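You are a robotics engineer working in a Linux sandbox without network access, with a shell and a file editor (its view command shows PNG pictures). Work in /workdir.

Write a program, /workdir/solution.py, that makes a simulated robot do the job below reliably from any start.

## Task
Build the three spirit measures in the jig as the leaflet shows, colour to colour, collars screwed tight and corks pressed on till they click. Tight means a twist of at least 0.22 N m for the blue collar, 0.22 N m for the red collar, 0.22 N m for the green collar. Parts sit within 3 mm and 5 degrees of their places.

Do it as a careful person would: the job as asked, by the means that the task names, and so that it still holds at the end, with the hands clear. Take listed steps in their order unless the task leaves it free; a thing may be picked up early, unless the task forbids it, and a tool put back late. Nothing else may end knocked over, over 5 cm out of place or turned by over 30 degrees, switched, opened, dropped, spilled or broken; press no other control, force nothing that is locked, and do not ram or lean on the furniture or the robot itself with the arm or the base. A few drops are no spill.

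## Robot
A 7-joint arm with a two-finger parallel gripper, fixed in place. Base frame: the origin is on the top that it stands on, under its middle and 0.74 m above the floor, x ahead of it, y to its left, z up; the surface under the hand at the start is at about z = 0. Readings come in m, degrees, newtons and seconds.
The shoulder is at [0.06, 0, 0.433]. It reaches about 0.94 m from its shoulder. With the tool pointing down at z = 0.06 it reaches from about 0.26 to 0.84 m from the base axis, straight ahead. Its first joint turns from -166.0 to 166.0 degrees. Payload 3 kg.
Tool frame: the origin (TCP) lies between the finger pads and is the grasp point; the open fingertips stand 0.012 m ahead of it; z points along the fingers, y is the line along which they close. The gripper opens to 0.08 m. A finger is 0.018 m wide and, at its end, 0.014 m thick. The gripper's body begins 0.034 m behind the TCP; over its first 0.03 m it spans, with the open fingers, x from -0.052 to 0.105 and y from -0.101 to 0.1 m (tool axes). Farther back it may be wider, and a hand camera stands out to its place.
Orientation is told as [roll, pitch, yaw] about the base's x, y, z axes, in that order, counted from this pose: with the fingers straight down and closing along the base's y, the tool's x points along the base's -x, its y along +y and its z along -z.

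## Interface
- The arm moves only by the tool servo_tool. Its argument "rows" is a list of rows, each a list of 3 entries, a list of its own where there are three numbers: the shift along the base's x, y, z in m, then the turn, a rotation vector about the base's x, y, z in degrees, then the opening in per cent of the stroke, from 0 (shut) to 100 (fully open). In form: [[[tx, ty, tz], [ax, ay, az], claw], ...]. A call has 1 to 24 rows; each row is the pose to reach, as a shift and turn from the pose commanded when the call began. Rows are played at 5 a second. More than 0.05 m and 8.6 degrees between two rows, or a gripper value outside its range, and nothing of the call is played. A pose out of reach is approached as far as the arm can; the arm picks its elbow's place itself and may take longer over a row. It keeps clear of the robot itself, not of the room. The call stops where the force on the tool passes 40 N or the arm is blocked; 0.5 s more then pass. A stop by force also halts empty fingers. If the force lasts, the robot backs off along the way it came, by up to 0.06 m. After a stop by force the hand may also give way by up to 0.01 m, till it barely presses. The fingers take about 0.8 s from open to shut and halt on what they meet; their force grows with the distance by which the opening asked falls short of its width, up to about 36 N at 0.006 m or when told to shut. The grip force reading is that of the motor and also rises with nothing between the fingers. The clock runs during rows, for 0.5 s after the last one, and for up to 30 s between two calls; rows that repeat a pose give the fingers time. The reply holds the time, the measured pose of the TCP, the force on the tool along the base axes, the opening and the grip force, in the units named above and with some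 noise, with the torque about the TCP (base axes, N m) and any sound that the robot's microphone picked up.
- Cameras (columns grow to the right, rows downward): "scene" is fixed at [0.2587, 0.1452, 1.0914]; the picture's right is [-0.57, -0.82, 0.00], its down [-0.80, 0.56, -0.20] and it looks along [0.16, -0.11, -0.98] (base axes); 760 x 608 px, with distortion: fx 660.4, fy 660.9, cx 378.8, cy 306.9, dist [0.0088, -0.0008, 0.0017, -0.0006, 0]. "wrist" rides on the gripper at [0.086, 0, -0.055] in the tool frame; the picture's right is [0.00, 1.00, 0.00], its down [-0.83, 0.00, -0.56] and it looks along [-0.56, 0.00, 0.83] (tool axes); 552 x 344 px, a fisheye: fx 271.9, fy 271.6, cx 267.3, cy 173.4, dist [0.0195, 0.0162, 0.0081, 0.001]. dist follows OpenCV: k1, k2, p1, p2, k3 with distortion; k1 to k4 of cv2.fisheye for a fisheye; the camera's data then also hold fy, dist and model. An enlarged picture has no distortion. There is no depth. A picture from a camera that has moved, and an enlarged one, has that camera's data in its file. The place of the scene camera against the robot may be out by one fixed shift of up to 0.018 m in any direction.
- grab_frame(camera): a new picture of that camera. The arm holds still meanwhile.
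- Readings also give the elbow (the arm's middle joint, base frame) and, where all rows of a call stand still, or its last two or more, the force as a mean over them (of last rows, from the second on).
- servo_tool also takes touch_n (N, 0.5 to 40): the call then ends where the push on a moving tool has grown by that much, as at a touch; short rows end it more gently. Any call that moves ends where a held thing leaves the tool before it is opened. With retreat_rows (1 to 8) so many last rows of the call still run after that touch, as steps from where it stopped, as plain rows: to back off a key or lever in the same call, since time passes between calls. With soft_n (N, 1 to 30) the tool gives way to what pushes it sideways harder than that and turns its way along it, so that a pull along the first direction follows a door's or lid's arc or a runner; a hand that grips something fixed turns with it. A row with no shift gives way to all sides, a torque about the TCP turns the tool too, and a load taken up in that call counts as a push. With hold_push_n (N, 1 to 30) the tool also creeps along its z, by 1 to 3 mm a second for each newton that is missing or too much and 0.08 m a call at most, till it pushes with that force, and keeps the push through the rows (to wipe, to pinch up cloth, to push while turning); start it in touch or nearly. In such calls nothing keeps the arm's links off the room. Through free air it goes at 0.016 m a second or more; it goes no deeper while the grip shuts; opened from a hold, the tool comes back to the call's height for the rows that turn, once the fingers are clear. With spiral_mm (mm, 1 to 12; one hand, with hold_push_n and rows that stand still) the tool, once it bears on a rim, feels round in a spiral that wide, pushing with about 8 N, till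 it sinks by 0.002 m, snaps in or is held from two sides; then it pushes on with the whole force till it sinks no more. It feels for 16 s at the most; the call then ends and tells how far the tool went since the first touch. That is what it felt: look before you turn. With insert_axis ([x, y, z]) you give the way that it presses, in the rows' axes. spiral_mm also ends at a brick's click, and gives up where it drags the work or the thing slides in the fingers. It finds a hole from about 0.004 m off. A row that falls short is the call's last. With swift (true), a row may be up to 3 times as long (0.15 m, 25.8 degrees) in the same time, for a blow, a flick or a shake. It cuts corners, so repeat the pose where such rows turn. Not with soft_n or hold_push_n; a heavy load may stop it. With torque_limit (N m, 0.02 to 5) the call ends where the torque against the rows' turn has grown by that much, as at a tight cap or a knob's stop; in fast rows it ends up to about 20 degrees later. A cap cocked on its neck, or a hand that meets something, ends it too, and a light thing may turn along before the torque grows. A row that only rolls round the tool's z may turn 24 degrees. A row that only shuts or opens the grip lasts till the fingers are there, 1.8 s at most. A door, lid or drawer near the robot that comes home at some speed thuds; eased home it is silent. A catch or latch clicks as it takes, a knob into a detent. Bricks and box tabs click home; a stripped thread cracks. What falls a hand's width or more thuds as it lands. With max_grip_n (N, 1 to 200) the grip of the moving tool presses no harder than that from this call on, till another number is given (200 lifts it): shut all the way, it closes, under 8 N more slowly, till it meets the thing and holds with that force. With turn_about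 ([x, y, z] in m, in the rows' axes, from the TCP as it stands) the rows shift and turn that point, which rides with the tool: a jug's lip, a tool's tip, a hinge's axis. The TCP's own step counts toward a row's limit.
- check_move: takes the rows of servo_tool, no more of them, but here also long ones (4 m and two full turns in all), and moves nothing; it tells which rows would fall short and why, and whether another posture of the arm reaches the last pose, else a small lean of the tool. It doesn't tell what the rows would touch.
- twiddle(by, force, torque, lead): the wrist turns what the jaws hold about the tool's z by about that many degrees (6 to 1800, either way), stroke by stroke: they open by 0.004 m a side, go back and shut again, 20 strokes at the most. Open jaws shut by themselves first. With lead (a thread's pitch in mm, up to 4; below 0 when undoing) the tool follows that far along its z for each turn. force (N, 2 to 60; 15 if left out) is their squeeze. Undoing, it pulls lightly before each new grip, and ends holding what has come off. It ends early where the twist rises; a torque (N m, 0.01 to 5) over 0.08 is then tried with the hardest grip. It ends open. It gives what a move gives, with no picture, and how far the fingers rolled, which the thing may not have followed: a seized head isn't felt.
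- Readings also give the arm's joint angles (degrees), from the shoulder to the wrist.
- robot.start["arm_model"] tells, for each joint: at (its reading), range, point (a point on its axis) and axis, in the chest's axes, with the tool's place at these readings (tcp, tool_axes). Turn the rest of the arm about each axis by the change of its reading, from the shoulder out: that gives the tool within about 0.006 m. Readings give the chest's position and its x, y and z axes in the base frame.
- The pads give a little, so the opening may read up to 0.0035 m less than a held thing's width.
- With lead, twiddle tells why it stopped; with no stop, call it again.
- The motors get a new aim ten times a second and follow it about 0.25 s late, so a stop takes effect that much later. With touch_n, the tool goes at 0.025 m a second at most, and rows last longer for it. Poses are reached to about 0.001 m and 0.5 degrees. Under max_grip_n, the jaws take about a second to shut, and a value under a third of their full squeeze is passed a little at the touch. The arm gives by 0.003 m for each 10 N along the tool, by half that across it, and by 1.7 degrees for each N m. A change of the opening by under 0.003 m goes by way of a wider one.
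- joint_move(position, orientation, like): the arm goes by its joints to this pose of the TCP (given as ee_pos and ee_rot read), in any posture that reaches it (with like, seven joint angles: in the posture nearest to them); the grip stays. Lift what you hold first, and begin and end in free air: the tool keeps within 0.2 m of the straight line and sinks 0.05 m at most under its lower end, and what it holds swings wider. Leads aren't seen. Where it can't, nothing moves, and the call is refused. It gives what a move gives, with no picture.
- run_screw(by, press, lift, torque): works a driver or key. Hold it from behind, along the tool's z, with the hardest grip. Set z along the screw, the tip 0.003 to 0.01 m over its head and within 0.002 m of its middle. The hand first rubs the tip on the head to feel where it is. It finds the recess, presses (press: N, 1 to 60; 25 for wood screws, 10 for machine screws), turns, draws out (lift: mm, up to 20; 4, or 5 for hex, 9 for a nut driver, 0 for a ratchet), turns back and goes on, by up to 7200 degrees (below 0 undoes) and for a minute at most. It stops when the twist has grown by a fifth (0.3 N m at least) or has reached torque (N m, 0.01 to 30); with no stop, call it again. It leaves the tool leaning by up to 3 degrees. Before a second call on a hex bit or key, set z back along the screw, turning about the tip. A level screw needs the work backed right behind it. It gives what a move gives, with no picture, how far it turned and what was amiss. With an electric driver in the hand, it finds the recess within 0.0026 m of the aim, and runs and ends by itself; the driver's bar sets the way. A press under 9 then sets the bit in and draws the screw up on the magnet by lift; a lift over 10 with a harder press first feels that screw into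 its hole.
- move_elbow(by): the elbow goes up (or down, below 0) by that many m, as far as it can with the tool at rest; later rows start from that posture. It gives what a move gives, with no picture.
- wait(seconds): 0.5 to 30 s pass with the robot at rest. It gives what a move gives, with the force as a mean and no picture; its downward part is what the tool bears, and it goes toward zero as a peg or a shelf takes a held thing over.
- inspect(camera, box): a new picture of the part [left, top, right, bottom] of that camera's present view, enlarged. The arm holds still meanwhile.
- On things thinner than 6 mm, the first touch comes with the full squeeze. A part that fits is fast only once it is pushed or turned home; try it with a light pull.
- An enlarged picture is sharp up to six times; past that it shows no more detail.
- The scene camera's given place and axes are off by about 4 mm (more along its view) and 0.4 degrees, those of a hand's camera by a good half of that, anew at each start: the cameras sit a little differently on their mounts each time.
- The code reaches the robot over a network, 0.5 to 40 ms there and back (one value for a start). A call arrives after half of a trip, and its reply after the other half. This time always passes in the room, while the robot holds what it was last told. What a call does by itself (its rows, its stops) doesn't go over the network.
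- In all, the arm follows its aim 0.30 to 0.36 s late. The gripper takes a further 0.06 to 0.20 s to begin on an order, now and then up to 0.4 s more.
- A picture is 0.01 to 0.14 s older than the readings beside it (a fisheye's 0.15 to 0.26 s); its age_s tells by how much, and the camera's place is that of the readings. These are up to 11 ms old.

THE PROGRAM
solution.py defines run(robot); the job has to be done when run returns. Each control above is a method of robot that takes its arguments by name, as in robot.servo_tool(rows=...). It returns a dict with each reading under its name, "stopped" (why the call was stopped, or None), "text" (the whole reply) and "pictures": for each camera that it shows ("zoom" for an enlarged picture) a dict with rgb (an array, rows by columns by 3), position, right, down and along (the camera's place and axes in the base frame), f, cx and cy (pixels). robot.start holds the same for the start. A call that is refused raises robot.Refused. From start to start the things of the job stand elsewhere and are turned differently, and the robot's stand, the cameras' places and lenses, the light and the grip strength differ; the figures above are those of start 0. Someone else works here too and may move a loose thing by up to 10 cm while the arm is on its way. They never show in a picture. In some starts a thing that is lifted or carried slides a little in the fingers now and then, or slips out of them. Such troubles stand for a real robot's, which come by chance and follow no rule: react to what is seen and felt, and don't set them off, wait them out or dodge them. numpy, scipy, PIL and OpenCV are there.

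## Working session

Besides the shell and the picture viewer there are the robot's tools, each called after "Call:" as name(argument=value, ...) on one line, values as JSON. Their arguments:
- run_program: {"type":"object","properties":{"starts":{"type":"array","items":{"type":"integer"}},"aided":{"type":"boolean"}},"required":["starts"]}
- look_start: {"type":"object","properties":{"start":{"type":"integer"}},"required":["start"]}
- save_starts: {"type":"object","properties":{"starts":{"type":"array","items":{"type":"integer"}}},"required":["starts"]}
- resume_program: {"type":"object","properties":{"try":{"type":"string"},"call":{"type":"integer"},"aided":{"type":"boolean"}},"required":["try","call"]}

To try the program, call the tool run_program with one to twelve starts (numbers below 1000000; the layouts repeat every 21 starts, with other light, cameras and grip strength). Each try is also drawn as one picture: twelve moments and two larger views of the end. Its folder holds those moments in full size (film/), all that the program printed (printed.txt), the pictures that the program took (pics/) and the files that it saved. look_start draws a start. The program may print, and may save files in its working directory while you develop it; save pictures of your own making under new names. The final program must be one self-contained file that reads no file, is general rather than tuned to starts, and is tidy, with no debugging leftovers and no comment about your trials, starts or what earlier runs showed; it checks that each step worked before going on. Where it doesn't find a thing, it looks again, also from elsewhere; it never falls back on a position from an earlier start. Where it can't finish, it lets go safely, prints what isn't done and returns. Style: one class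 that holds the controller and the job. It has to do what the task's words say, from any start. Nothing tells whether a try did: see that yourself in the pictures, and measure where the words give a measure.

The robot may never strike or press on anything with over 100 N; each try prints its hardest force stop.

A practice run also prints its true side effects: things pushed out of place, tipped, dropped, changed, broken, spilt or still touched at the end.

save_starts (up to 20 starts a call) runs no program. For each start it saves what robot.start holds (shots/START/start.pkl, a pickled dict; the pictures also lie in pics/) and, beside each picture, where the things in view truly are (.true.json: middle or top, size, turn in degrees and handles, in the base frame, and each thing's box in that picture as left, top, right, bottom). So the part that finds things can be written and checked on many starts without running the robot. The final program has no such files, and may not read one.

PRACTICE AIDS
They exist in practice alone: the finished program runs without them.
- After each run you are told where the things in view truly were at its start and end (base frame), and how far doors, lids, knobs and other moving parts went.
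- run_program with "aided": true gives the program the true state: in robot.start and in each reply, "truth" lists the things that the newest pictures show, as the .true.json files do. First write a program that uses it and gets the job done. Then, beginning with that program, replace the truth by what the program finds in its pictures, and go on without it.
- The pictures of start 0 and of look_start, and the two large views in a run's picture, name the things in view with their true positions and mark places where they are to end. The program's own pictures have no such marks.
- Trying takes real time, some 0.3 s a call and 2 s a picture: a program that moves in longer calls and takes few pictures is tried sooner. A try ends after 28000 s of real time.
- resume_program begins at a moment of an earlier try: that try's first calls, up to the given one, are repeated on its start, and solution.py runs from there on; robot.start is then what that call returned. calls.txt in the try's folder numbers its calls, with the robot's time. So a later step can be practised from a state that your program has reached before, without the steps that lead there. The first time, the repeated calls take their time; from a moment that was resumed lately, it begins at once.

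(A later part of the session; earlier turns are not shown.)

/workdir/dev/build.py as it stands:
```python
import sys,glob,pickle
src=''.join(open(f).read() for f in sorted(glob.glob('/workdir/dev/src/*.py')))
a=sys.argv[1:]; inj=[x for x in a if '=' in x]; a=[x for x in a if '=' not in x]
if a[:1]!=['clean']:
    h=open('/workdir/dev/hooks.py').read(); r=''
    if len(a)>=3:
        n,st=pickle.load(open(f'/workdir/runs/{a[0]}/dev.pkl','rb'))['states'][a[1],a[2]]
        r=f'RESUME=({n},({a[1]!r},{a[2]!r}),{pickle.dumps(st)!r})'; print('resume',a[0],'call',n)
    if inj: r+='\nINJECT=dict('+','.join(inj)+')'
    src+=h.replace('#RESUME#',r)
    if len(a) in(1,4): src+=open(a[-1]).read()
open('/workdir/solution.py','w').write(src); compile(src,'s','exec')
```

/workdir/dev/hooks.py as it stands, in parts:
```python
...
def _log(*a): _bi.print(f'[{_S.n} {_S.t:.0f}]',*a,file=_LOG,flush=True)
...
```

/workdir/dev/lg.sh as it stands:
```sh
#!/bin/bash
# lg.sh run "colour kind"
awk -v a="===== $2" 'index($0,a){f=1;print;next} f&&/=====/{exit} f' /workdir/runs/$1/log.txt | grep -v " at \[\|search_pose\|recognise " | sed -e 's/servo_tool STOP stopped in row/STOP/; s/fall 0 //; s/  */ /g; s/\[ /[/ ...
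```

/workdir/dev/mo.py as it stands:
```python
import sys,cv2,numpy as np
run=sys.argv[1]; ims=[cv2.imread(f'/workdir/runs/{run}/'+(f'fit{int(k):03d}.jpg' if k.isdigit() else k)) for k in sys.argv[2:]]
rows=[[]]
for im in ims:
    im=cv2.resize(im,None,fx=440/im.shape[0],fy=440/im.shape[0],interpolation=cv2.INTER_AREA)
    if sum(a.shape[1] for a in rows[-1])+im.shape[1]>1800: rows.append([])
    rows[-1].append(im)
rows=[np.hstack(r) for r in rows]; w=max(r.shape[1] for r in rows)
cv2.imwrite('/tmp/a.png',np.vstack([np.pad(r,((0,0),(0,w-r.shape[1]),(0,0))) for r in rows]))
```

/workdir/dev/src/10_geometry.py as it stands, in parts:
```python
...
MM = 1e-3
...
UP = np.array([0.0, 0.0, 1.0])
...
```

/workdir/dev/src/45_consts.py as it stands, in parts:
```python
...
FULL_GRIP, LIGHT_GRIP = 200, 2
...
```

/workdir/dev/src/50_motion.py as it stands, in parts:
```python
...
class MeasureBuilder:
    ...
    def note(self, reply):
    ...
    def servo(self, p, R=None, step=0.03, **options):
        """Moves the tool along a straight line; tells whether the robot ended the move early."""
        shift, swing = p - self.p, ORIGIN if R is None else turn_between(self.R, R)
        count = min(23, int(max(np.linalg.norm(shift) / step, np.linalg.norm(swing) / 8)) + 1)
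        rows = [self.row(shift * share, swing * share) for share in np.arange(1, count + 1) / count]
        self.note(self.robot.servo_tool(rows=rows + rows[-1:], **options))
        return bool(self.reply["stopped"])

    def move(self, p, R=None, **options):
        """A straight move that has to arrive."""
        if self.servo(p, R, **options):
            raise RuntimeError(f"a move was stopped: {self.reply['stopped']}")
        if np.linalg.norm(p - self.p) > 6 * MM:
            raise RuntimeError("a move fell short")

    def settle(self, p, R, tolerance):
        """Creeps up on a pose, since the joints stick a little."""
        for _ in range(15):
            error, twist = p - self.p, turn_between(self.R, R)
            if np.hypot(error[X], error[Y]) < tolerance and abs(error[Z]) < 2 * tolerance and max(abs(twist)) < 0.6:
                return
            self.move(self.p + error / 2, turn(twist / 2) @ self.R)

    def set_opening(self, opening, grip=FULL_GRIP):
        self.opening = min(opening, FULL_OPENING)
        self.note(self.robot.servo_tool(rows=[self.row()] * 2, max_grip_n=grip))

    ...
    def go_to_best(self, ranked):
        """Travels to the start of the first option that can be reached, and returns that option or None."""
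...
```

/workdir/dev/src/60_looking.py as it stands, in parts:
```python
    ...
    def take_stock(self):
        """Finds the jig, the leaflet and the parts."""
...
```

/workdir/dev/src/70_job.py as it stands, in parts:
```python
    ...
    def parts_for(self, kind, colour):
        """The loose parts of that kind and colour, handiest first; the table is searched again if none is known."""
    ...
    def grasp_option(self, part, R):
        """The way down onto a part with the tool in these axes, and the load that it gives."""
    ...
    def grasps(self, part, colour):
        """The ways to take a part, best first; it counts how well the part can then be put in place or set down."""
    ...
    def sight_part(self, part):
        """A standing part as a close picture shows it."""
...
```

```bash
cd /workdir/runs && grep "LIFT\|left" 028_start4/log.txt | cut -c1-200
```

```text
[90 187] LIFT 0 0 [-0.1  0.3] 0.0072 -> 7.2/22 7.2/22 7.2/22 7.2/22 7.2/22 z 33.7 0.81
[107 213] LIFT 1 -0.0035 [0.3 0.4] 0.0073 -> 7.3/22 7.3/22 7.3/22 7.3/22 7.3/22 z 32.0 0.80
[123 236] LIFT 2 0.012 [ 0.7 -0.5] 0.0071 -> 7.1/22 7.1/22 7.1/21 7.1/22 7.1/22 z 31.8 0.81
[140 261] LIFT 3 0 [-0.1  0.8] 0.007 -> 7.0/22 7.0/23 7.0/22 7.0/22 7.0/22 z 32.2 0.79
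[159 288] LIFT 4 -0.0035 [-0.1  0.1] 0.0072 -> 7.2/22 7.2/22 7.2/22 7.2/22 7.2/22 z 34.9 0.78
[177 314] LIFT 5 0.012 [ 0.1 -0.7] 0.0072 -> 7.2/22 7.2/22 7.2/22 7.2/22 7.2/22 z 31.2 0.79
[193 337] LIFT 6 0 [-0.5 -0.2] 0.007 -> 7.0/22 7.0/21 7.0/22 7.0/22 7.0/22 z 32.8 0.78
[209 361] LIFT 7 -0.0035 [ 0.3 -0.8] 0.0071 -> 7.1/22 7.1/22 7.1/22 7.1/22 7.1/22 z 32.8 0.79
[227 385] LIFT 8 0.012 [ 1.6 -0.1] 0.0071 -> 7.1/22 7.1/22 7.1/22 7.1/22 7.1/22 z 34.9 0.81
[244 409] LIFT 9 0 [0.5 0.6] 0.007 -> 7.0/22 7.0/23 7.0/22 7.0/22 7.0/22 z 32.4 0.82
[261 434] LIFT 10 -0.0035 [-0.2  0.7] 0.0071 -> 7.1/22 7.1/22 7.1/22 7.1/22 7.1/22 z 34.2 0.80
[278 458] LIFT 11 0.012 [-0.4  0.1] 0.0073 -> 7.3/22 7.3/22 7.3/22 7.3/22 7.3/23 z 33.4 0.78
[296 483] LIFT 12 0 [-0.2  0.4] 0.0072 -> 7.2/23 7.2/22 7.2/22 7.2/22 7.2/22 z 32.8 0.79
[312 506] LIFT 13 -0.0035 [-0.6  0.2] 0.0071 -> 7.1/23 7.1/22 7.1/22 7.1/22 7.1/22 z 33.7 0.79
[328 529] LIFT 14 0.012 [0.5 1.1] 0.0068 -> 6.8/22 6.8/22 6.8/22 6.8/22 6.8/22 z 35.6 0.81
[346 554] LIFT 15 0 [-1.1 -1. ] 0.007 -> 7.0/22 7.0/22 7.0/22 7.0/22 7.0/22 z 34.5 0.78
[365 580] LIFT 16 -0.0035 [-0.2 -0. ] 0.0071 -> 7.1/22 7.1/22 7.1/22 7.1/22 7.1/22 z 34.2 0.79
[382 603] LIFT 17 0.012 [ 0.1 -0.6] 0.0073 -> 7.3/22 7.3/22 7.3/22 7.3/22 7.3/22 z 35.7 0.81
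[400 628] LIFT 18 0 [0.1 0.2] 0.007 -> 7.0/22 7.0/22 7.0/22 7.0/22 7.0/22 z 34.5 0.82
[418 653] LIFT 19 -0.0035 [0.3 0.1] 0.0074 -> 7.4/22 7.4/22 7.4/22 7.4/22 7.4/22 z 34.7 0.82
[434 676] LIFT 20 0.012 [ 0.7 -0.5] 0.0073 -> 7.3/22 7.3/22 7.3/22 7.3/22 7.3/23 z 31.6 0.83
[451 701] LIFT 21 0 [1.4 0.4] 0.0072 -> 7.2/22 7.2/22 7.2/23 7.2/22 7.2/21 z 31.4 0.82
[469 726] LIFT 22 -0.0035 [-0.2  0.8] 0.0072 -> 7.2/22 7.2/22 7.2/22 7.2/22 7.2/22 z 33.3 0.81
[486 752] LIFT 23 0.012 [0.5 1.2] 0.0067 -> 6.7/22 6.7/22 6.7/22 6.7/22 6.7/22 z 33.3 0.81
```

```bash
cd /workdir/dev && tail -12 ../runs/028_start4/log.txt | head -4 | cut -c1-160; cat > exp4.py <<'E'
def EXPERIMENT(b):
    b.take_stock(); part=b.parts_for('body','red')[0]
    way=b.go_to_best(b.grasps(part,'red')); R=way.path[0][1]; b.set_opening(way.opening)
    for k in range(15):
        part=b.sight_part(part); (above,_),*_,(p,_)=b.grasp_option(part,R).path
        b.move(p+UP*MM,R,touch_n=10); b.settle(p,R,0.8*MM); b.set_opening(0,(200,20,8)[k%3]); r=b.reply
        b.servo(above,R); b.note(b.robot.wait(seconds=2)); r2=b.reply
        if b.width>2*MM: b.servo(p-MM*UP,R,touch_n=3)
        _log('LIFT',k,r['gripper_width'],r['grip_force'],'->',r2['gripper_width'],r2['grip_force'],'slid %.1f'%((b.p-p)[2]*1e3))
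        b.set_opening(0,LIGHT_GRIP); b.set_opening(0.02,LIGHT_GRIP)
        b.set_opening(way.opening); b.move(above,R)
E
python build.py 022_start1 body red exp4.py; python mo.py 028_start4 23 24 25
```

```text
[493 762]     recognise collar red 0.80 [-12.   13.7   0. ]
[493 762]     fit025 sight_part collar p [152.9 619.4   0. ] d [0.2 0.4 0. ] rot [0. 0. 0.] sup 0.70
[493 762] Traceback (most recent call last):
  File "solution.py", line 1668, in run
resume 022_start1 call 71
```

View /tmp/a.png

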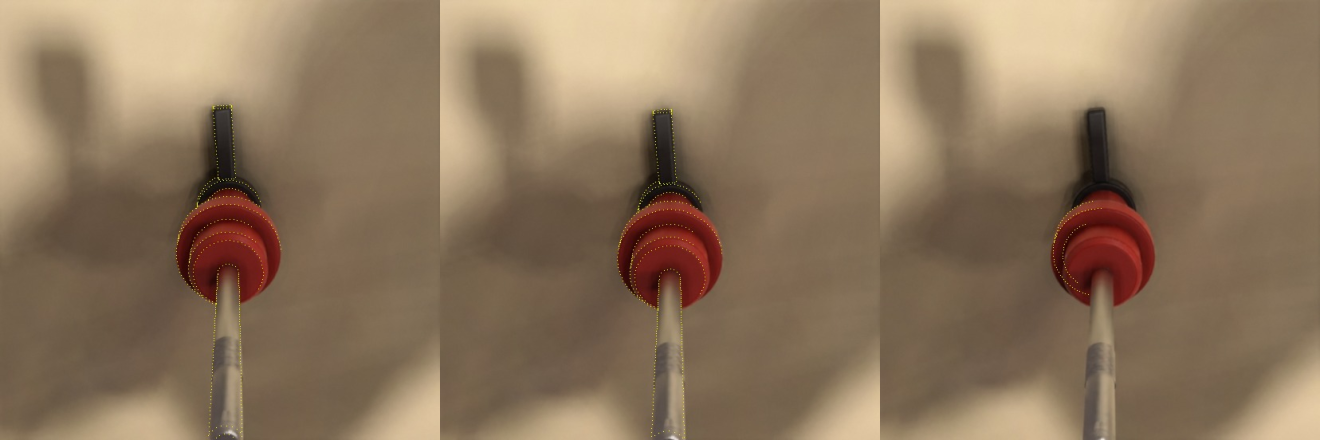

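```bash
cd /workdir/dev && sed -i 's/    for k in range(15):/    b.forget(part)\n    for k in range(15):/' exp4.py && python build.py 022_start1 body red exp4.py
```

```text
resume 022_start1 call 71
```

Call:
resume_program(try="022_start1", call=71)

```text
start 1: the program ran to its end; ended at 503 s after 195 calls; force stops 0; side effects: none; picture: runs/029_start1/film.png
truly, at the start (base frame, m): blue valve body middle [0.413, 0.428, 0.075], turned 48.0 degrees; seal ring middle [0.549, 0.557, 0.004], turned -37.0 degrees; plunger middle [0.259, 0.783, 0.013], turned 26.0 degrees; sight tube middle [0.244, 0.02, 0.022], turned 85.0 degrees; red valve body middle [0.349, 0.794, 0.082], turned -1.0 degrees; seal ring middle [0.152, 0.652, 0.004], turned -92.0 degrees; plunger middle [0.071, 0.73, 0.013], turned -37.0 degrees; sight tube middle [0.463, 0.268, 0.022], turned 154.0 degrees; spacer ring middle [0.385, 0.335, 0.011], turned -31.0 degrees; green valve body middle [0.259, 0.479, 0.075], turned 79.0 degrees; seal ring middle [0.447, 0.551, 0.004], turned -46.0 degrees; plunger middle [0.264, 0.567, 0.013], turned 165.0 degrees; sight tube middle [0.539, 0.0, 0.022], turned -165.0 degrees; blue collar middle [0.259, -0.073, 0.007], turned 136.0 degrees; blue cork middle [0.366, -0.044, 0.015], turned 40.0 degrees; red collar middle [0.35, -0.152, 0.007], turned 149.0 degrees
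truly, at the end (base frame, m): blue valve body middle [0.265, 0.395, 0.083], turned 89.0 degrees; seal ring middle [0.549, 0.557, 0.004], turned -37.0 degrees; plunger middle [0.259, 0.783, 0.013], turned 26.0 degrees; red valve body middle [0.357, 0.796, 0.082], turned -3.0 degrees; seal ring middle [0.152, 0.652, 0.004], turned -92.0 degrees; plunger middle [0.071, 0.73, 0.013], turned -37.0 degrees; sight tube middle [0.463, 0.268, 0.022], turned 154.0 degrees; spacer ring middle [0.385, 0.335, 0.011], turned -31.0 degrees; green valve body middle [0.259, 0.479, 0.075], turned 79.0 degrees; seal ring middle [0.447, 0.551, 0.004], turned -46.0 degrees; plunger middle [0.264, 0.567, 0.013], turned 165.0 degrees; sight tube middle [0.539, 0.0, 0.022], turned -165.0 degrees; red cork middle [0.371, 0.271, 0.015], turned -76.0 degrees
real 317 s cpu 29
```

```bash
cd /workdir/runs && grep "LIFT\|left" 029_start1/log.txt | cut -c1-200
```

```text
[84 172] LIFT 0 0.007 34.0 -> 0.007 33.7 slid 0.2
[96 194] LIFT 1 0.007 28.2 -> 0.007 27.6 slid -0.1
[109 218] LIFT 2 0.0071 11.8 -> 0.0071 11.3 slid 0.7
[120 239] LIFT 3 0.0066 34.1 -> 0.0066 33.9 slid 0.8
[134 263] LIFT 4 0.0069 28.7 -> 0.0069 28.1 slid 1.0
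[147 287] LIFT 5 0.007 11.6 -> 0.007 11.5 slid 0.4
[161 311] LIFT 6 0.0068 33.9 -> 0.0068 33.9 slid -0.3
[174 335] LIFT 7 0.0068 28.4 -> 0.0068 28.6 slid 0.3
[186 358] LIFT 8 0.0074 11.5 -> 0.0074 11.0 slid 1.0
[198 380] LIFT 9 0.0069 34.1 -> 0.0069 33.8 slid 1.2
[211 403] LIFT 10 0.007 19.9 -> 0.007 20.3 slid 0.5
[224 427] LIFT 11 0.007 11.0 -> 0.007 10.6 slid 0.3
[236 450] LIFT 12 0.0069 34.1 -> 0.0069 34.0 slid 0.1
[249 474] LIFT 13 0.0068 28.3 -> 0.0068 28.8 slid 0.2
[262 498] LIFT 14 0.0072 12.4 -> 0.0072 13.2 slid 0.6
```

```bash
cd /workdir/dev && sed -i 's/| grep -v " at /| grep -v "\\] like\\|REFUSED\\| at /' lg.sh; ./lg.sh 025_start4 "red collar" 130; ./lg.sh 025_start4 "blue cork" 130 | grep -v "measure_\|cand"
```

```text
[763 2027] ===== red collar call 763
[763 2027] -- attempt 1 call 763
[767 2038] way fetch 60 cost 3.4 gap 16 tilt 0 [2 40 -7 123 14 17 7]
[770 2040] fit067 sight_part collar p [597.3 -63.7 0. ] d [-0.1 0.2 0. ] rot [0. 0. 0.] sup 0.74
[779 2064] DROP collar red [260, 119, 224] lean 2
[780 2065] servo_tool STOP None thud [0.2599, 0.1188, 0.2299] [0.7, -0.4, 0.1] 0.0491
[781 2067] red collar: the collar is not in the fingers
[784 2069] -- attempt 2 call 784
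[792 2082] no way look_at 0
[792 2082] fit068 search_measure collar p [257.9 116.1 131.8] d [0.1 -0.5 -14.2] rot [9. 31.3 -0.5] sup 0.25
[792 2082] truth spacer ring [0.258, 0.117, 0.123] yaw -99.0 tilt 0
[802 2111] candidates 3 ['collar'] 31 ['collar green [288, 9, 30] lean 90 0.36', 'collar red [233, 63, 30] lean 90 0.33', 'collar 
[815 2165] fit069 study collar p [284.6 5.9 21.9] d [-7.9 -7.9 -8. ] rot [8.9 -8.9 -1.9] sup 0.24
[828 2209] no way look_at 0
[828 2209] fit070 study collar p [238.7 68. 30.7] d [0.6 0. 0.8] rot [1.2 -1.2 0.2] sup 0.43
[828 2209] no way look_at 0
[828 2209] no way look_at 0
[834 2234] no way look_at 0
[842 2246] fit071 study collar p [157.7 125.6 27.9] d [-5.5 -16.2 -2. ] rot [92.7 -91.9 1.3] sup 0.20
[855 2286] fit072 study collar p [308.9 -5.8 18.7] d [2.4 -5.5 -11.2] rot [-12.6 12.2 4.4] sup 0.27
[883 2345] candidates 8 ['collar'] 46 ['collar red [301, 491, 7] lean 180 0.79', 'collar blue [604, 187, 22] lean 90 0.41', 'colla
[883 2345] no way look_at 0
[893 2391] fit073 study collar p [301. 489. 15.5] d [-0.4 -2.3 1.5] rot [-4.4 -4.6 0.1] sup 0.70
[893 2391] truth red collar [0.302, 0.489, 0.009] yaw -87.0 tilt 174
[893 2391] -- attempt 3 call 893
[893 2391] no way fetch 0
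[893 2391] red collar: there is no way to the collar
[896 2414] -- attempt 4 call 896
[896 2414] no way fetch 0
[896 2414] red collar: there is no way to the collar
[899 2427] -- attempt 5 call 899
[899 2427] no way fetch 0
[899 2427] red collar: there is no way to the collar
[901 2438] -- attempt 6 call 901
[901 2438] no way fetch 0
[901 2438] red collar: there is no way to the collar
[903 2449] -- attempt 7 call 903
[903 2449] no way fetch 0
[903 2449] red collar: there is no way to the collar
[905 2460] -- attempt 8 call 905
[905 2460] no way fetch 0
[905 2460] red collar: there is no way to the collar
[907 2470] -- attempt 9 call 907
[907 2470] no way fetch 0
[907 2470] red collar: there is no way to the collar
[909 2481] -- attempt 10 call 909
[909 2481] no way fetch 0
[909 2481] red collar: there is no way to the collar
[909 2481] RESULT red collar drop 0.88 FAILED attempts 10 454s
[974 2701] ===== blue cork call 974
[974 2701] -- attempt 1 call 974
[978 2711] way fetch 60 cost 3.4 gap 29 tilt 0 [8 42 0 115 0 23 -107]
[981 2713] fit077 sight_part cork p [641.5 74.3 0. ] d [0. -0.1 0. ] rot [0. 0. 0.] sup 0.91
[989 2731] DROP cork blue [242, 196, 190] lean 5
[990 2733] servo_tool STOP None thud [0.2421, 0.1957, 0.2009] [0.1, 0.6, 0.1] 0.0259
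[991 2734] blue cork: the cork is not in the fingers
[994 2736] -- attempt 2 call 994
[1016 2805] fit078 study cork p [345.5 298. 29.9] d [2. 0.1 -0.1] rot [-0.2 0.1 0. ] sup 0.77
[1016 2805] truth blue cork [0.345, 0.298, 0.015] yaw -68.0 tilt 180
[1016 2805] -- attempt 3 call 1016
[1018 2828] way fetch 224 cost 38.3 gap 16 tilt 28 [36 31 10 140 112 19 -164]
[1023 2836] no way deliver 0
[1026 2847] way set_down 147 cost 12.3 gap 8 tilt 80 [72 48 -2 118 69 86 13]
[1027 2850] let go cork blue [27, 455, 54] lean 72 force [-0.5, -0.3, -0.5] w 0.0234
[1050 2897] fit079 study cork p [-106.5 409.2 12.2] d [0.1 1.1 -1.3] rot [0.3 0.6 4.2] sup 0.81
[1050 2897] truth blue cork [-0.104, 0.424, 0.011] yaw -29.0 tilt 98
[1050 2897] -- attempt 4 call 1050
[1052 2925] way fetch 35 cost 7.7 gap 9 tilt 46 [96 47 9 108 12 69 16]
[1058 2937] joint_move STOP the held thing left the tool None [0.0262, 0.3999, 0.128] [-0.2, -0.8, 0.8] 0.0
[1058 2937] blue cork: the cork is not in the fingers
[1061 2940] -- attempt 5 call 1061
[1079 2986] no way look_at 0
[1079 2986] fit080 study cork p [-100. 337.2 12.5] d [-1.4 0.7 -0.9] rot [0.3 1.1 -4.5] sup 0.86
[1079 2986] truth blue cork [-0.101, 0.322, 0.011] yaw -8.0 tilt 98
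[1079 2986] -- attempt 6 call 1079
[1080 3011] way fetch 35 cost 31.1 gap 17 tilt 22 [107 28 7 146 16 27 13]
[1086 3021] no way deliver 0
[1088 3026] way set_down 143 cost 6.3 gap 8 tilt 75 [83 49 1 112 51 86 16]
[1089 3030] let go cork blue [-58, 424, 41] lean 45 force [0.7, -0.3, 0.4] w 0.0183
[1113 3095] fit081 study cork p [-55.7 425.8 12.4] d [-0.3 0.2 -1.1] rot [-0.1 0. 0.5] sup 0.79
[1113 3095] truth blue cork [-0.069, 0.418, 0.011] yaw -63.0 tilt 98
[1113 3095] -- attempt 7 call 1113
[1116 3126] way fetch 45 cost 8.6 gap 17 tilt 39 [67 47 46 137 -103 67 -20]
[1124 3142] way deliver 12 cost 0.6 gap 39 tilt 59 [60 13 10 150 -23 75 -185]
[1129 3150] servo_tool STOP None snap [0.1913, 0.1893, 0.149] [-1.5, -0.1, 13.7] 0.0226
[1129 3150] let go cork blue [192, 184, 146] lean 0 force [-1.5, -0.1, 13.7] w 0.0226
[1134 3155] fit084 glance_at cork p [191.3 184. 133.7] d [0. 0.1 0.2] rot [0.1 0.1 0. ] sup 0.86
[1134 3155] RESULT blue cork drop 0.94 ok attempts 7 454s
```

```bash
cd /workdir/dev && ./lg.sh 025_start8 "red tube" 130 | grep -v "measure_"
```

```text
[455 1050] ===== red tube call 455
[455 1050] -- attempt 1 call 455
[457 1056] way fetch 27 cost 3.7 gap 20 tilt 0 [38 21 0 158 4 1 -110]
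[460 1059] fit045 sight_part tube p [353.7 221.8 0. ] d [0.1 0.4 0. ] rot [0. 0. 0.] sup 0.72
[466 1072] way deliver 36 cost 3.2 gap 29 tilt 0 fall 18 [55 -8 1 163 1 26 -95]
[469 1075] DROP tube [264, 299, 181] lean 0
[471 1078] red tube: the tube is not in the fingers
[474 1080] -- attempt 2 call 474
[485 1094] fit048 search_measure tube p [261. 299.5 74.4] d [-3.7 -0.5 -12.6] rot [0.5 5.2 -0. ] sup 0.50
[485 1094] truth plunger [0.265, 0.3, 0.095] yaw -176.0 tilt 0
[485 1094] truth sight tube [0.264, 0.299, 0.097] yaw 90.0 tilt 0
[485 1094] truth red valve body [0.265, 0.3, 0.09] yaw 90.0 tilt 0
[485 1094] truth seal ring [0.265, 0.3, 0.071] yaw 9.0 tilt 0
[495 1118] candidates 3 ['tube'] 26 ['tube [220, 370, 26] lean 90 0.32', 'tube [217, 421, 26] lean 90 0.31', 'tube [344, 309, 18] 
[507 1172] fit049 study tube p [199.2 377.2 20. ] d [1.1 6.9 -6. ] rot [-0. 9.5 0.7] sup 0.34
[519 1218] fit050 study tube p [201.5 424.5 24.6] d [7. 3.9 -1.4] rot [2.5 20. -0.1] sup 0.31
[532 1262] fit051 study tube p [317.1 313.7 17.1] d [-5.1 4.7 -0.9] rot [90. -10.9 3.4] sup 0.22
[542 1300] fit052 study tube p [271.3 310. 33.1] d [-12.8 22.3 7.1] rot [119.8 127.8 1.7] sup 0.33
[567 1363] candidates 8 ['tube'] 35 ['tube [174, 199, 18] lean 90 0.45', 'tube [480, -53, 22] lean 0 0.42', 'tube [287, -188, 22] 
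[581 1422] fit053 study tube p [152.8 198.3 19.1] d [0.5 -0.2 1.1] rot [0. 3.3 0.3] sup 0.29
[581 1422] no way look_at 0
[591 1460] fit054 study tube p [142.8 91.6 42.8] d [3.6 -3. 24.8] rot [-0.4 54.9 31.2] sup 0.25
[591 1460] red tube: the tube was not found again
[594 1479] servo_tool SHORT ['out of reach, approached as far as the arm can: row 3 (row 3: joint 5, 6 at its end (1 is at the sho
[594 1479] -- attempt 3 call 594
[606 1494] fit055 search_measure tube p [260.8 297.6 75.5] d [-3.8 -2.4 -11.5] rot [-1.8 4. 0.1] sup 0.47
[606 1494] truth plunger [0.265, 0.3, 0.095] yaw -176.0 tilt 0
[606 1494] truth sight tube [0.264, 0.299, 0.097] yaw 90.0 tilt 0
[606 1494] truth red valve body [0.265, 0.3, 0.09] yaw 90.0 tilt 0
[606 1494] truth seal ring [0.265, 0.3, 0.071] yaw 9.0 tilt 0
[615 1519] candidates 3 ['tube'] 25 ['tube [342, 301, 18] lean 90 0.41', 'tube [288, 297, 26] lean 90 0.36', 'tube [277, 258, 40] 
[626 1567] fit056 study tube p [319.7 300.7 17.4] d [-0.5 -0. -0.6] rot [-0. 3.4 0. ] sup 0.18
[631 1605] no way look_at 0
[635 1614] fit057 study tube p [317.3 287.9 25.4] d [29.7 13.3 -0.6] rot [36.3 0.2 81.4] sup 0.29
[648 1659] fit058 study tube p [277.5 235.7 39.7] d [0.1 -0.2 -0.3] rot [-0.3 0. -0.2] sup 0.27
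[661 1711] fit059 study tube p [274.8 297.9 54.4] d [-7.7 21.5 14.4] rot [-56.1 -0.8 -69.4] sup 0.47
[661 1711] -- attempt 4 call 661
[665 1748] way fetch 13 cost 33.1 gap 5 tilt 28 [54 25 -8 140 36 42 -167]
[667 1753] STOP 3: touch None [0.3065, 0.2983, 0.054] [0.5, 0.4, -0.4] 0.053
[667 1753] red tube: a move was stopped: stopped in row 3: the force on the tool changed by as much as was asked; the commanded po
[670 1756] -- attempt 5 call 670
[681 1770] fit060 search_measure tube p [262.2 299.5 75.1] d [-2.5 -0.5 -11.9] rot [0.4 2.1 -0. ] sup 0.58
[681 1770] truth plunger [0.264, 0.299, 0.095] yaw -176.0 tilt 0
[681 1770] truth sight tube [0.264, 0.299, 0.097] yaw 91.0 tilt 0
[681 1770] truth red valve body [0.265, 0.3, 0.09] yaw 90.0 tilt 0
[681 1770] truth seal ring [0.265, 0.3, 0.071] yaw 9.0 tilt 0
[681 1770] -- attempt 6 call 681
[685 1803] way fetch 31 cost 12.5 gap 12 tilt 60 [50 18 -11 133 35 86 16]
[692 1817] way deliver 1 cost 1.0 gap 13 tilt 57 [53 17 -14 133 35 84 16]
[699 1829] STOP 4: touch None [0.2637, 0.3004, 0.1228] [-0.2, 0.1, 0.8] 0.035
[699 1829] let go tube [264, 300, 96] lean 0 force [-0.2, 0.1, 0.8] w 0.035
[704 1834] fit063 glance_at tube p [263.8 300.3 74.2] d [-0.7 0.1 -0.8] rot [0. -0. -0.] sup 0.79
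[704 1834] RESULT red tube drop 1.21 ok attempts 6 784s
```

```bash
cd /workdir; ls; ls dev dev/src; wc -l dev/src/*; ls runs | tail -20
```

```text
dev
pics
runs
shots
solution.py
start0
dev:
ba.py
ba2.py
base0.py
base1.py
base2.py
build.py
cal.pkl
data.py
det.py
det2.py
det3.py
ed.py
exp1.py
exp2.py
exp3.py
exp4.py
exp_still.py
exp_survey.py
hooks.py
jigba.py
jigs.pkl
kin.py
kin_body.py
leaf.py
lg.sh
mo.py
off.py
prof.py
rows.pkl
run1.py
spy.py
src
src_v1
t1.py
t10.py
t11.py
t12.py
t13.py
t14.py
t15.py
t16.py
t2.py
t3.py
t4.py
t5.py
t6.py
t7.py
t8.py
t9.py
util.py
vis0.py

dev/src:
10_geometry.py
20_arm.py
30_vision.py
40_parts.py
45_consts.py
50_motion.py
60_looking.py
70_job.py
  230 dev/src/10_geometry.py
   73 dev/src/20_arm.py
  236 dev/src/30_vision.py
  197 dev/src/40_parts.py
   15 dev/src/45_consts.py
  198 dev/src/50_motion.py
  190 dev/src/60_looking.py
  382 dev/src/70_job.py
 1521 total
020_start5
020_start6
020_start7
020_start8
020_start9
021_start7
022_start1
022_start3
022_start5
022_start7
023_start5
024_start5
025_start4
025_start5
025_start6
025_start8
026_start4
027_start4
028_start4
029_start1
```

```bash
cd /workdir/dev; cat src/10_geometry* src/20_arm* src/45_consts*
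```

```text
"""Builds three spirit measures in their jig, in the order of the leaflet.

Lengths are in metres and angles in degrees; the tables of shapes are in millimetres.
"""

from functools import cache
from types import SimpleNamespace as Record

import cv2
import numpy as np
from scipy.ndimage import maximum_filter
from scipy.optimize import least_squares
from scipy.sparse.csgraph import shortest_path
from scipy.spatial import cKDTree
from scipy.spatial.transform import Rotation

MM = 1e-3
X, Y, Z = 0, 1, 2
UP = np.array([0.0, 0.0, 1.0])
ORIGIN = np.zeros(3)
UPRIGHT = np.eye(3)
FINGERS_DOWN = np.diag([-1.0, 1.0, -1.0])


# ---------------------------------------------------------------- geometry

def unit(v):
    return v / (np.linalg.norm(v, axis=-1, keepdims=True) + 1e-12)


def turn(vector):
    return Rotation.from_rotvec(vector, degrees=True).as_matrix()


def turn_between(start, end):
    return Rotation.from_matrix(end @ start.T).as_rotvec(degrees=True)


def spin(axis, degrees):
    """Rotations about one coordinate axis, for one angle or an array of them."""
    angle = np.radians(degrees)
    i, j = (axis + 1) % 3, (axis + 2) % 3
    R = np.zeros(np.shape(angle) + (3, 3))
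    R[..., axis, axis] = 1
    R[..., i, i] = R[..., j, j] = np.cos(angle)
    R[..., j, i] = np.sin(angle)
    R[..., i, j] = -np.sin(angle)
    return R


def heading(direction):
    return np.degrees(np.arctan2(direction[Y], direction[X]))


def lean(R):
    return np.degrees(np.arccos(np.clip(R[Z, Z], -1, 1)))


def tool_axes(yaw, tilt=0):
    """Fingers down and closing level; a positive tilt raises the camera's side."""
    return spin(Z, yaw) @ spin(Y, tilt) @ FINGERS_DOWN


def aligning(start, end):
    """The smallest rotation that takes one direction to another."""
    axis = np.cross(start, end)
    return turn(unit(axis) * np.degrees(np.arctan2(np.linalg.norm(axis), start @ end)))


def directions(step):
    """Directions spread evenly over the sphere, about step apart."""
    count = int(4 * np.pi / np.radians(step) ** 2)
    z, around = np.linspace(1, -1, 2 * count + 1)[1::2], np.arange(count) * np.pi * (3 - np.sqrt(5))
    return np.column_stack([np.sqrt(1 - z * z) * np.cos(around), np.sqrt(1 - z * z) * np.sin(around), z])


def steps_within(reach, step):
    return np.arange(-int(reach / step), int(reach / step) + 1) * step


def table_grid(xs, ys, z=0.0):
    return np.stack(np.broadcast_arrays(xs[:, None], ys[None, :], z), -1)


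def level_distance(a, b):
    return np.linalg.norm((a - b)[..., :Z], axis=-1)


def gap_to_boxes(points, boxes):
    """Signed distance from each point to the nearest of some axis-aligned boxes."""
    gap = np.full(points.shape[:-1], np.inf)
    for low, high in boxes:
        d = np.array([np.maximum(low[i] - points[..., i], points[..., i] - high[i]) for i in (X, Y, Z)])
        gap = np.minimum(gap, np.linalg.norm(np.maximum(d, 0), axis=0) + np.minimum(d.max(axis=0), 0))
    return gap


def behind_boxes(points, eye, boxes):
    hidden = np.zeros(points.shape[:-1], bool)
    inverse = 1 / (eye - points + 1e-12)
    for low, high in boxes:
        a, b = (low - points) * inverse, (high - points) * inverse
        enter, leave = np.minimum(a, b).max(-1), np.maximum(a, b).min(-1)
        hidden |= (enter < leave) & (leave > 0) & (enter < 1)
    return hidden


def box_edges(box):
    for axis in range(3):
        a, b = (axis + 1) % 3, (axis + 2) % 3
        for i, j in np.ndindex(2, 2):
            edge = box.copy()
            edge[:, a], edge[:, b] = box[i, a], box[j, b]
            yield edge


def along_line(start, end, spacing):
    count = int(np.linalg.norm(end - start) / spacing) + 2
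    return np.linspace(start, end, count)


def circle(radius, z, spacing):
    a = np.linspace(0, 2 * np.pi, int(2 * np.pi * radius / spacing) + 4, endpoint=False)
    return np.column_stack([radius * np.cos(a), radius * np.sin(a), np.full_like(a, z)])


# ---------------------------------------------------------------- shapes

def make_shape(profile=None, boxes=(), marks=(), clear=False, edged=True):
    """A solid: a (radius, height) profile turned about z, boxes, and lines printed on it."""
    shape = Record(profile=None, boxes=[np.array(box, float) * MM for box in boxes], clear=clear)
    edges = [edge for box in shape.boxes for edge in box_edges(box)]
    shape.lines = (edges if edged else []) + [np.array(mark, float) * MM for mark in marks]
    skin = [along_line(*edge, 12 * MM) for edge in edges]
    if profile is not None:
        shape.profile = np.array(profile, float) * MM
        shape.radius, shape.height = shape.profile.max(axis=0)
        section = np.zeros((1800, 260), np.uint8)
        cv2.fillPoly(section, [np.round(np.array(profile) * 10 + 10).astype(np.int32)], 1)
        shape.section = cv2.erode(section, np.ones((5, 5), np.uint8)).astype(bool)
        for start, end in zip(shape.profile[1:-1], shape.profile[2:]):
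            skin += [circle(r, z, 7 * MM) for r, z in along_line(start, end, 10 * MM)[:-1]]
    shape.skin = np.vstack(skin)
    return shape


def body_shape(top):
    profile = [(0, 0), (15, 0), (15, 8.7), (11.4, 8.7), (11.4, 40), (20, 48.6), (20, 58.1), (14.5, 58.1),
               (14.5, 71.2), (12.55, 74.2), (3.8, 74.2), (3.8, top - 1.3), (2.4, top), (0, top)]
    return make_shape(profile, [[(15, -3.8, 0), (43.8, 3.8, 6.9)], [(-43.8, -3.8, 0), (-15, 3.8, 6.9)]])


def jig_shape():
    boxes, marks = [[(-64, -151.7, 0), (49.5, 151.7, 8)]], []
    for y in SOCKET_Y.values():
        boxes.append([(-32, y - 29, 8), (32, y + 29, 21.9)])
        label = [(-61.2, y - 42.5, 8), (-48, y - 42.5, 8), (-48, y + 42.5, 8), (-61.2, y + 42.5, 8)]
        marks += zip(label, label[1:])
    return make_shape(None, boxes, marks)


def finger_boxes(width):
    half, boxes = width / MM / 2, []
    for inner, outer, back, front, depth in ((0, 15, -10, 12, 9), (3, 22, -22, -6, 10), (5, 27, -36, -18, 11)):
        boxes.append([(-depth, half + inner, back), (depth, half + outer, front)])
        boxes.append([(-depth, -half - outer, back), (depth, -half - inner, front)])
    return np.array(boxes) * MM


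def hand_boxes(width):
    """The gripper in the tool frame."""
    return np.concatenate([HOUSING, CAMERA, finger_boxes(width)])


@cache
def hand_skin(width):
    return np.vstack([along_line(*edge, 15 * MM) for box in hand_boxes(width) for edge in box_edges(box)])


def changed(record, **fields):
    return Record(**{**vars(record), **fields})


def by_cost(options):
    return sorted(options, key=lambda option: option.cost)


def placed(shape, p, R, **more):
    return Record(shape=shape, p=np.array(p, float), R=R, **more)


def skin_of(thing):
    return thing.shape.skin @ thing.R.T + thing.p


def gap_to(points, fixture):
    return gap_to_boxes((points - fixture.p) @ fixture.R, fixture.shape.boxes)


HOUSING = np.array([[(-22, -102, -125), (22, 105, -34)], [(-53, -20, -83), (-20, 20, -44)],
                    [(-34, -34, -110), (34, 34, -86)], [(-47, -47, -170), (47, 47, -103)],
                    [(-62, -95, -145), (62, -30, -103)]]) * MM
CAMERA = np.array([[(72, -14, -81), (96, 14, -49)], [(90, -14, -76), (106, 14, -58)],
                   [(28, -7, -103), (82, 7, -66)]]) * MM
SOCKET_Y = {"blue": 95, "red": 0, "green": -95}
JIG = jig_shape()
JIG_FLOOR, JIG_TOP = 8 * MM, 22 * MM
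SHAPES = {
    "body": body_shape(149.2),
    "seal": make_shape([(15.05, 0), (19.6, 0), (19.6, 7.3), (15.05, 7.3)]),
    "plunger": make_shape([(4.5, 0), (11.5, 0), (11.5, 3.9), (7.5, 3.9), (7.5, 25.9), (4.5, 25.9)]),
    "tube": make_shape([(15.15, 0), (18, 0), (18, 44), (15.15, 44)], clear=True),
    "spacer": make_shape([(11, 0), (14.85, 0), (14.85, 6), (18, 6), (18, 21), (11, 21)]),
    "collar": make_shape([(4.4, 0), (21.9, 0), (21.9, 11.1), (17, 14), (4.4, 14)]),
    "cork": make_shape([(4.4, 0), (12.5, 0), (12.5, 8), (10.5, 8), (9.2, 30), (4.4, 30)]),
}
TALL_BODY = body_shape(164.2)
BODY_WITHOUT_BAR = make_shape(SHAPES["body"].profile / MM)
FINISHED_MEASURES = make_shape(None, [[(-20, y - 20, 0), (20, y + 20, 175)] for y in SOCKET_Y.values()])
SHEET = [(3, -210, 0), (3, 210, 0), (300, 210, 0), (300, -210, 0)]
LEAFLET = make_shape(None, [[(0, -212, -180), (302, 212, 0)]], zip(SHEET, SHEET[1:] + SHEET[:1]), edged=False)
LEAFLET_SLOPE = 61.5
ROBOT_STAND = make_shape(None, [[(-108, -108, 0), (108, 108, 70)], [(-200, -131, 69), (147, 215, 101)],
                                [(-100, -95, 100), (135, 95, 200)], [(-5, -65, 200), (125, 65, 480)],
                                [(-200, 130, 100), (-120, 210, 1500)]])
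WALLS = make_shape(None, [[(470, -900, 0), (900, 900, 1500)], [(-500, 630, 0), (900, 900, 1500)],
                          [(-500, -900, 0), (900, -630, 1500)]])
UNSEEN_PARTS = make_shape(None, [[(-300, -630, 0), (470, 630, 170)], [(330, -300, 0), (470, 300, 280)]])


# ---------------------------------------------------------------- the arm

SHOULDER = np.array([0.06, 0.0, 0.433])
UPPER_ARM = np.array([0.0825, 0.0, 0.316])
FOREARM = np.array([-0.0825, 0.0, 0.384])
WRIST_OFFSET, TOOL_LENGTH = 0.088, 0.207
JOINT_LOW = np.array([-160, -95, -160, 46, -160, -29, -203])
JOINT_HIGH = np.array([160, 95, 160, 171, 160, 175, 113])
ROLLS = np.arange(JOINT_LOW[6], JOINT_HIGH[6], 3.0)
LINK_RADII = np.array([0.085, 0.07, 0.07, 0.07, 0.065, 0.065, 0.06])


def arm_pose(q):
    """TCP position, tool axes and the centres of spheres round the links, for rows of joint angles."""
    upper = spin(Z, q[:, 0]) @ spin(Y, q[:, 1]) @ spin(Z, q[:, 2])
    fore = upper @ spin(Y, q[:, 3])
    hand = fore @ spin(Z, q[:, 4]) @ spin(Y, q[:, 5])
    elbow = SHOULDER + upper @ UPPER_ARM
    wrist = elbow + fore @ FOREARM
    flange = wrist - WRIST_OFFSET * hand[:, :, X]
    links = [elbow + share * (wrist - elbow) for share in (0, 0.3, 0.55, 0.8)]
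    links += [wrist + 0.06 * hand[:, :, Y], wrist - 0.06 * hand[:, :, Y], flange]
    return flange + TOOL_LENGTH * hand[:, :, Z], hand @ spin(Z, q[:, 6]), np.stack(links, 1)


def strain(q):
    """How awkward postures are; infinite where they don't exist, leave the joints' range or fold onto the shoulder."""
    folding = 10 * np.sin(np.radians(q[..., 2:3])) ** 2 * np.eye(7)[3]
    room = np.minimum(q - JOINT_LOW, JOINT_HIGH - folding - q) / [15, 15, 15, 10, 15, 12, 20]
    cost = (np.maximum(1 - room, 0) ** 2).sum(-1) + (q[..., 2] / 70) ** 2 + 0.3 * np.sin(np.radians(q[..., 4] / 2)) ** 2
    return np.where((room >= 0).all(-1), cost, np.inf)


def postures(p, R):
    """Joint angles for a tool pose: one row for each roll of the last joint and each bend of the wrist."""
    roll, bend = np.tile(ROLLS, 2), np.repeat([1, -1], len(ROLLS))
    hand = R @ spin(Z, -roll)
    reach = p - TOOL_LENGTH * R[:, Z] + WRIST_OFFSET * hand[:, :, X] - SHOULDER
    a, b = np.linalg.norm(UPPER_ARM), np.linalg.norm(FOREARM)
    with np.errstate(invalid="ignore"):
        q4 = np.arccos(((reach ** 2).sum(1) - a * a - b * b) / (2 * a * b))
        q4 = np.degrees(q4 + np.arcsin(UPPER_ARM[X] / a) - np.arcsin(FOREARM[X] / b))
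        in_fore = spin(Y, -q4) @ UPPER_ARM + FOREARM
        in_hand = np.einsum("nij,ni->nj", hand, reach)
        q6 = bend * np.arccos(in_fore[:, Z] / np.hypot(in_hand[:, X], in_hand[:, Z]))
        q6 = (np.degrees(q6 + np.arctan2(-in_hand[:, X], in_hand[:, Z])) + 90) % 360 - 90
    across = np.einsum("nij,nj->ni", spin(Y, q6), in_hand) * np.sign(in_fore[:, :1])
    q5 = np.degrees(np.arctan2(-across[:, Y], across[:, X]))
    upper = hand @ spin(Y, -q6) @ spin(Z, -q5) @ spin(Y, -q4)
    ways = []
    for side in (1, -1):
        shoulder = [np.arctan2(side * upper[:, Y, Z], side * upper[:, X, Z]),
                    side * np.arccos(np.clip(upper[:, Z, Z], -1, 1)),
                    np.arctan2(side * upper[:, Z, Y], -side * upper[:, Z, X])]
        ways.append(np.column_stack([*np.degrees(shoulder), q4, q5, q6, roll]))
    return np.where((strain(ways[0]) <= strain(ways[1]))[:, None], *ways)


def lifted(q, rise):
    """The posture near q that has the tool higher up, turned as little as the joints allow."""
    (p,), (R,), _ = arm_pose(q[None])

    def misfit(trial):
        (there,), (axes,), _ = arm_pose(trial[None])
        return np.r_[(there - p - rise * UP) / 0.01, turn_between(R, axes) / 5, (trial - q) / 30]

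    return least_squares(misfit, np.clip(q, JOINT_LOW, JOINT_HIGH), bounds=(JOINT_LOW, JOINT_HIGH), ftol=0.01).x


def joint_distance(a, b):
    return np.linalg.norm((a - b) * [1, 1, 0.7, 1, 0.7, 0.6, 0.3], axis=-1)


FULL_OPENING = 0.08
FULL_GRIP, LIGHT_GRIP = 200, 2
CAMERA_PITCH = 29
MOUNT_DOUBT = [3 * MM, 3 * MM, 5 * MM, 0.4, 0.4, 0.4]
SURVEY_AIMS = [(0.18, -0.38), (-0.08, -0.38), (-0.08, -0.13), (0.17, -0.13),
               (0.17, 0.13), (-0.08, 0.13), (-0.08, 0.38), (0.18, 0.38)]
SPOTS_ON_JIG = [(x, y, JIG_FLOOR if x else JIG_TOP) for x in (-0.05, 0, 0.045) for y in np.linspace(-0.14, 0.14, 7)]
GRASP_TILTS = (0, 12, -12, 22, -20, 32, 46, -28, 39, 60)
FEELING_OFFSETS = [ORIGIN, *spin(Z, np.array([0, 180, 60, 240, 120, 300]))[:, :, X] * 0.8 * MM]
SAFE_HEIGHT = 0.23
COLLAR_TORQUE = 0.3
THREAD_PITCH = 1.25
ATTEMPTS = 10
```

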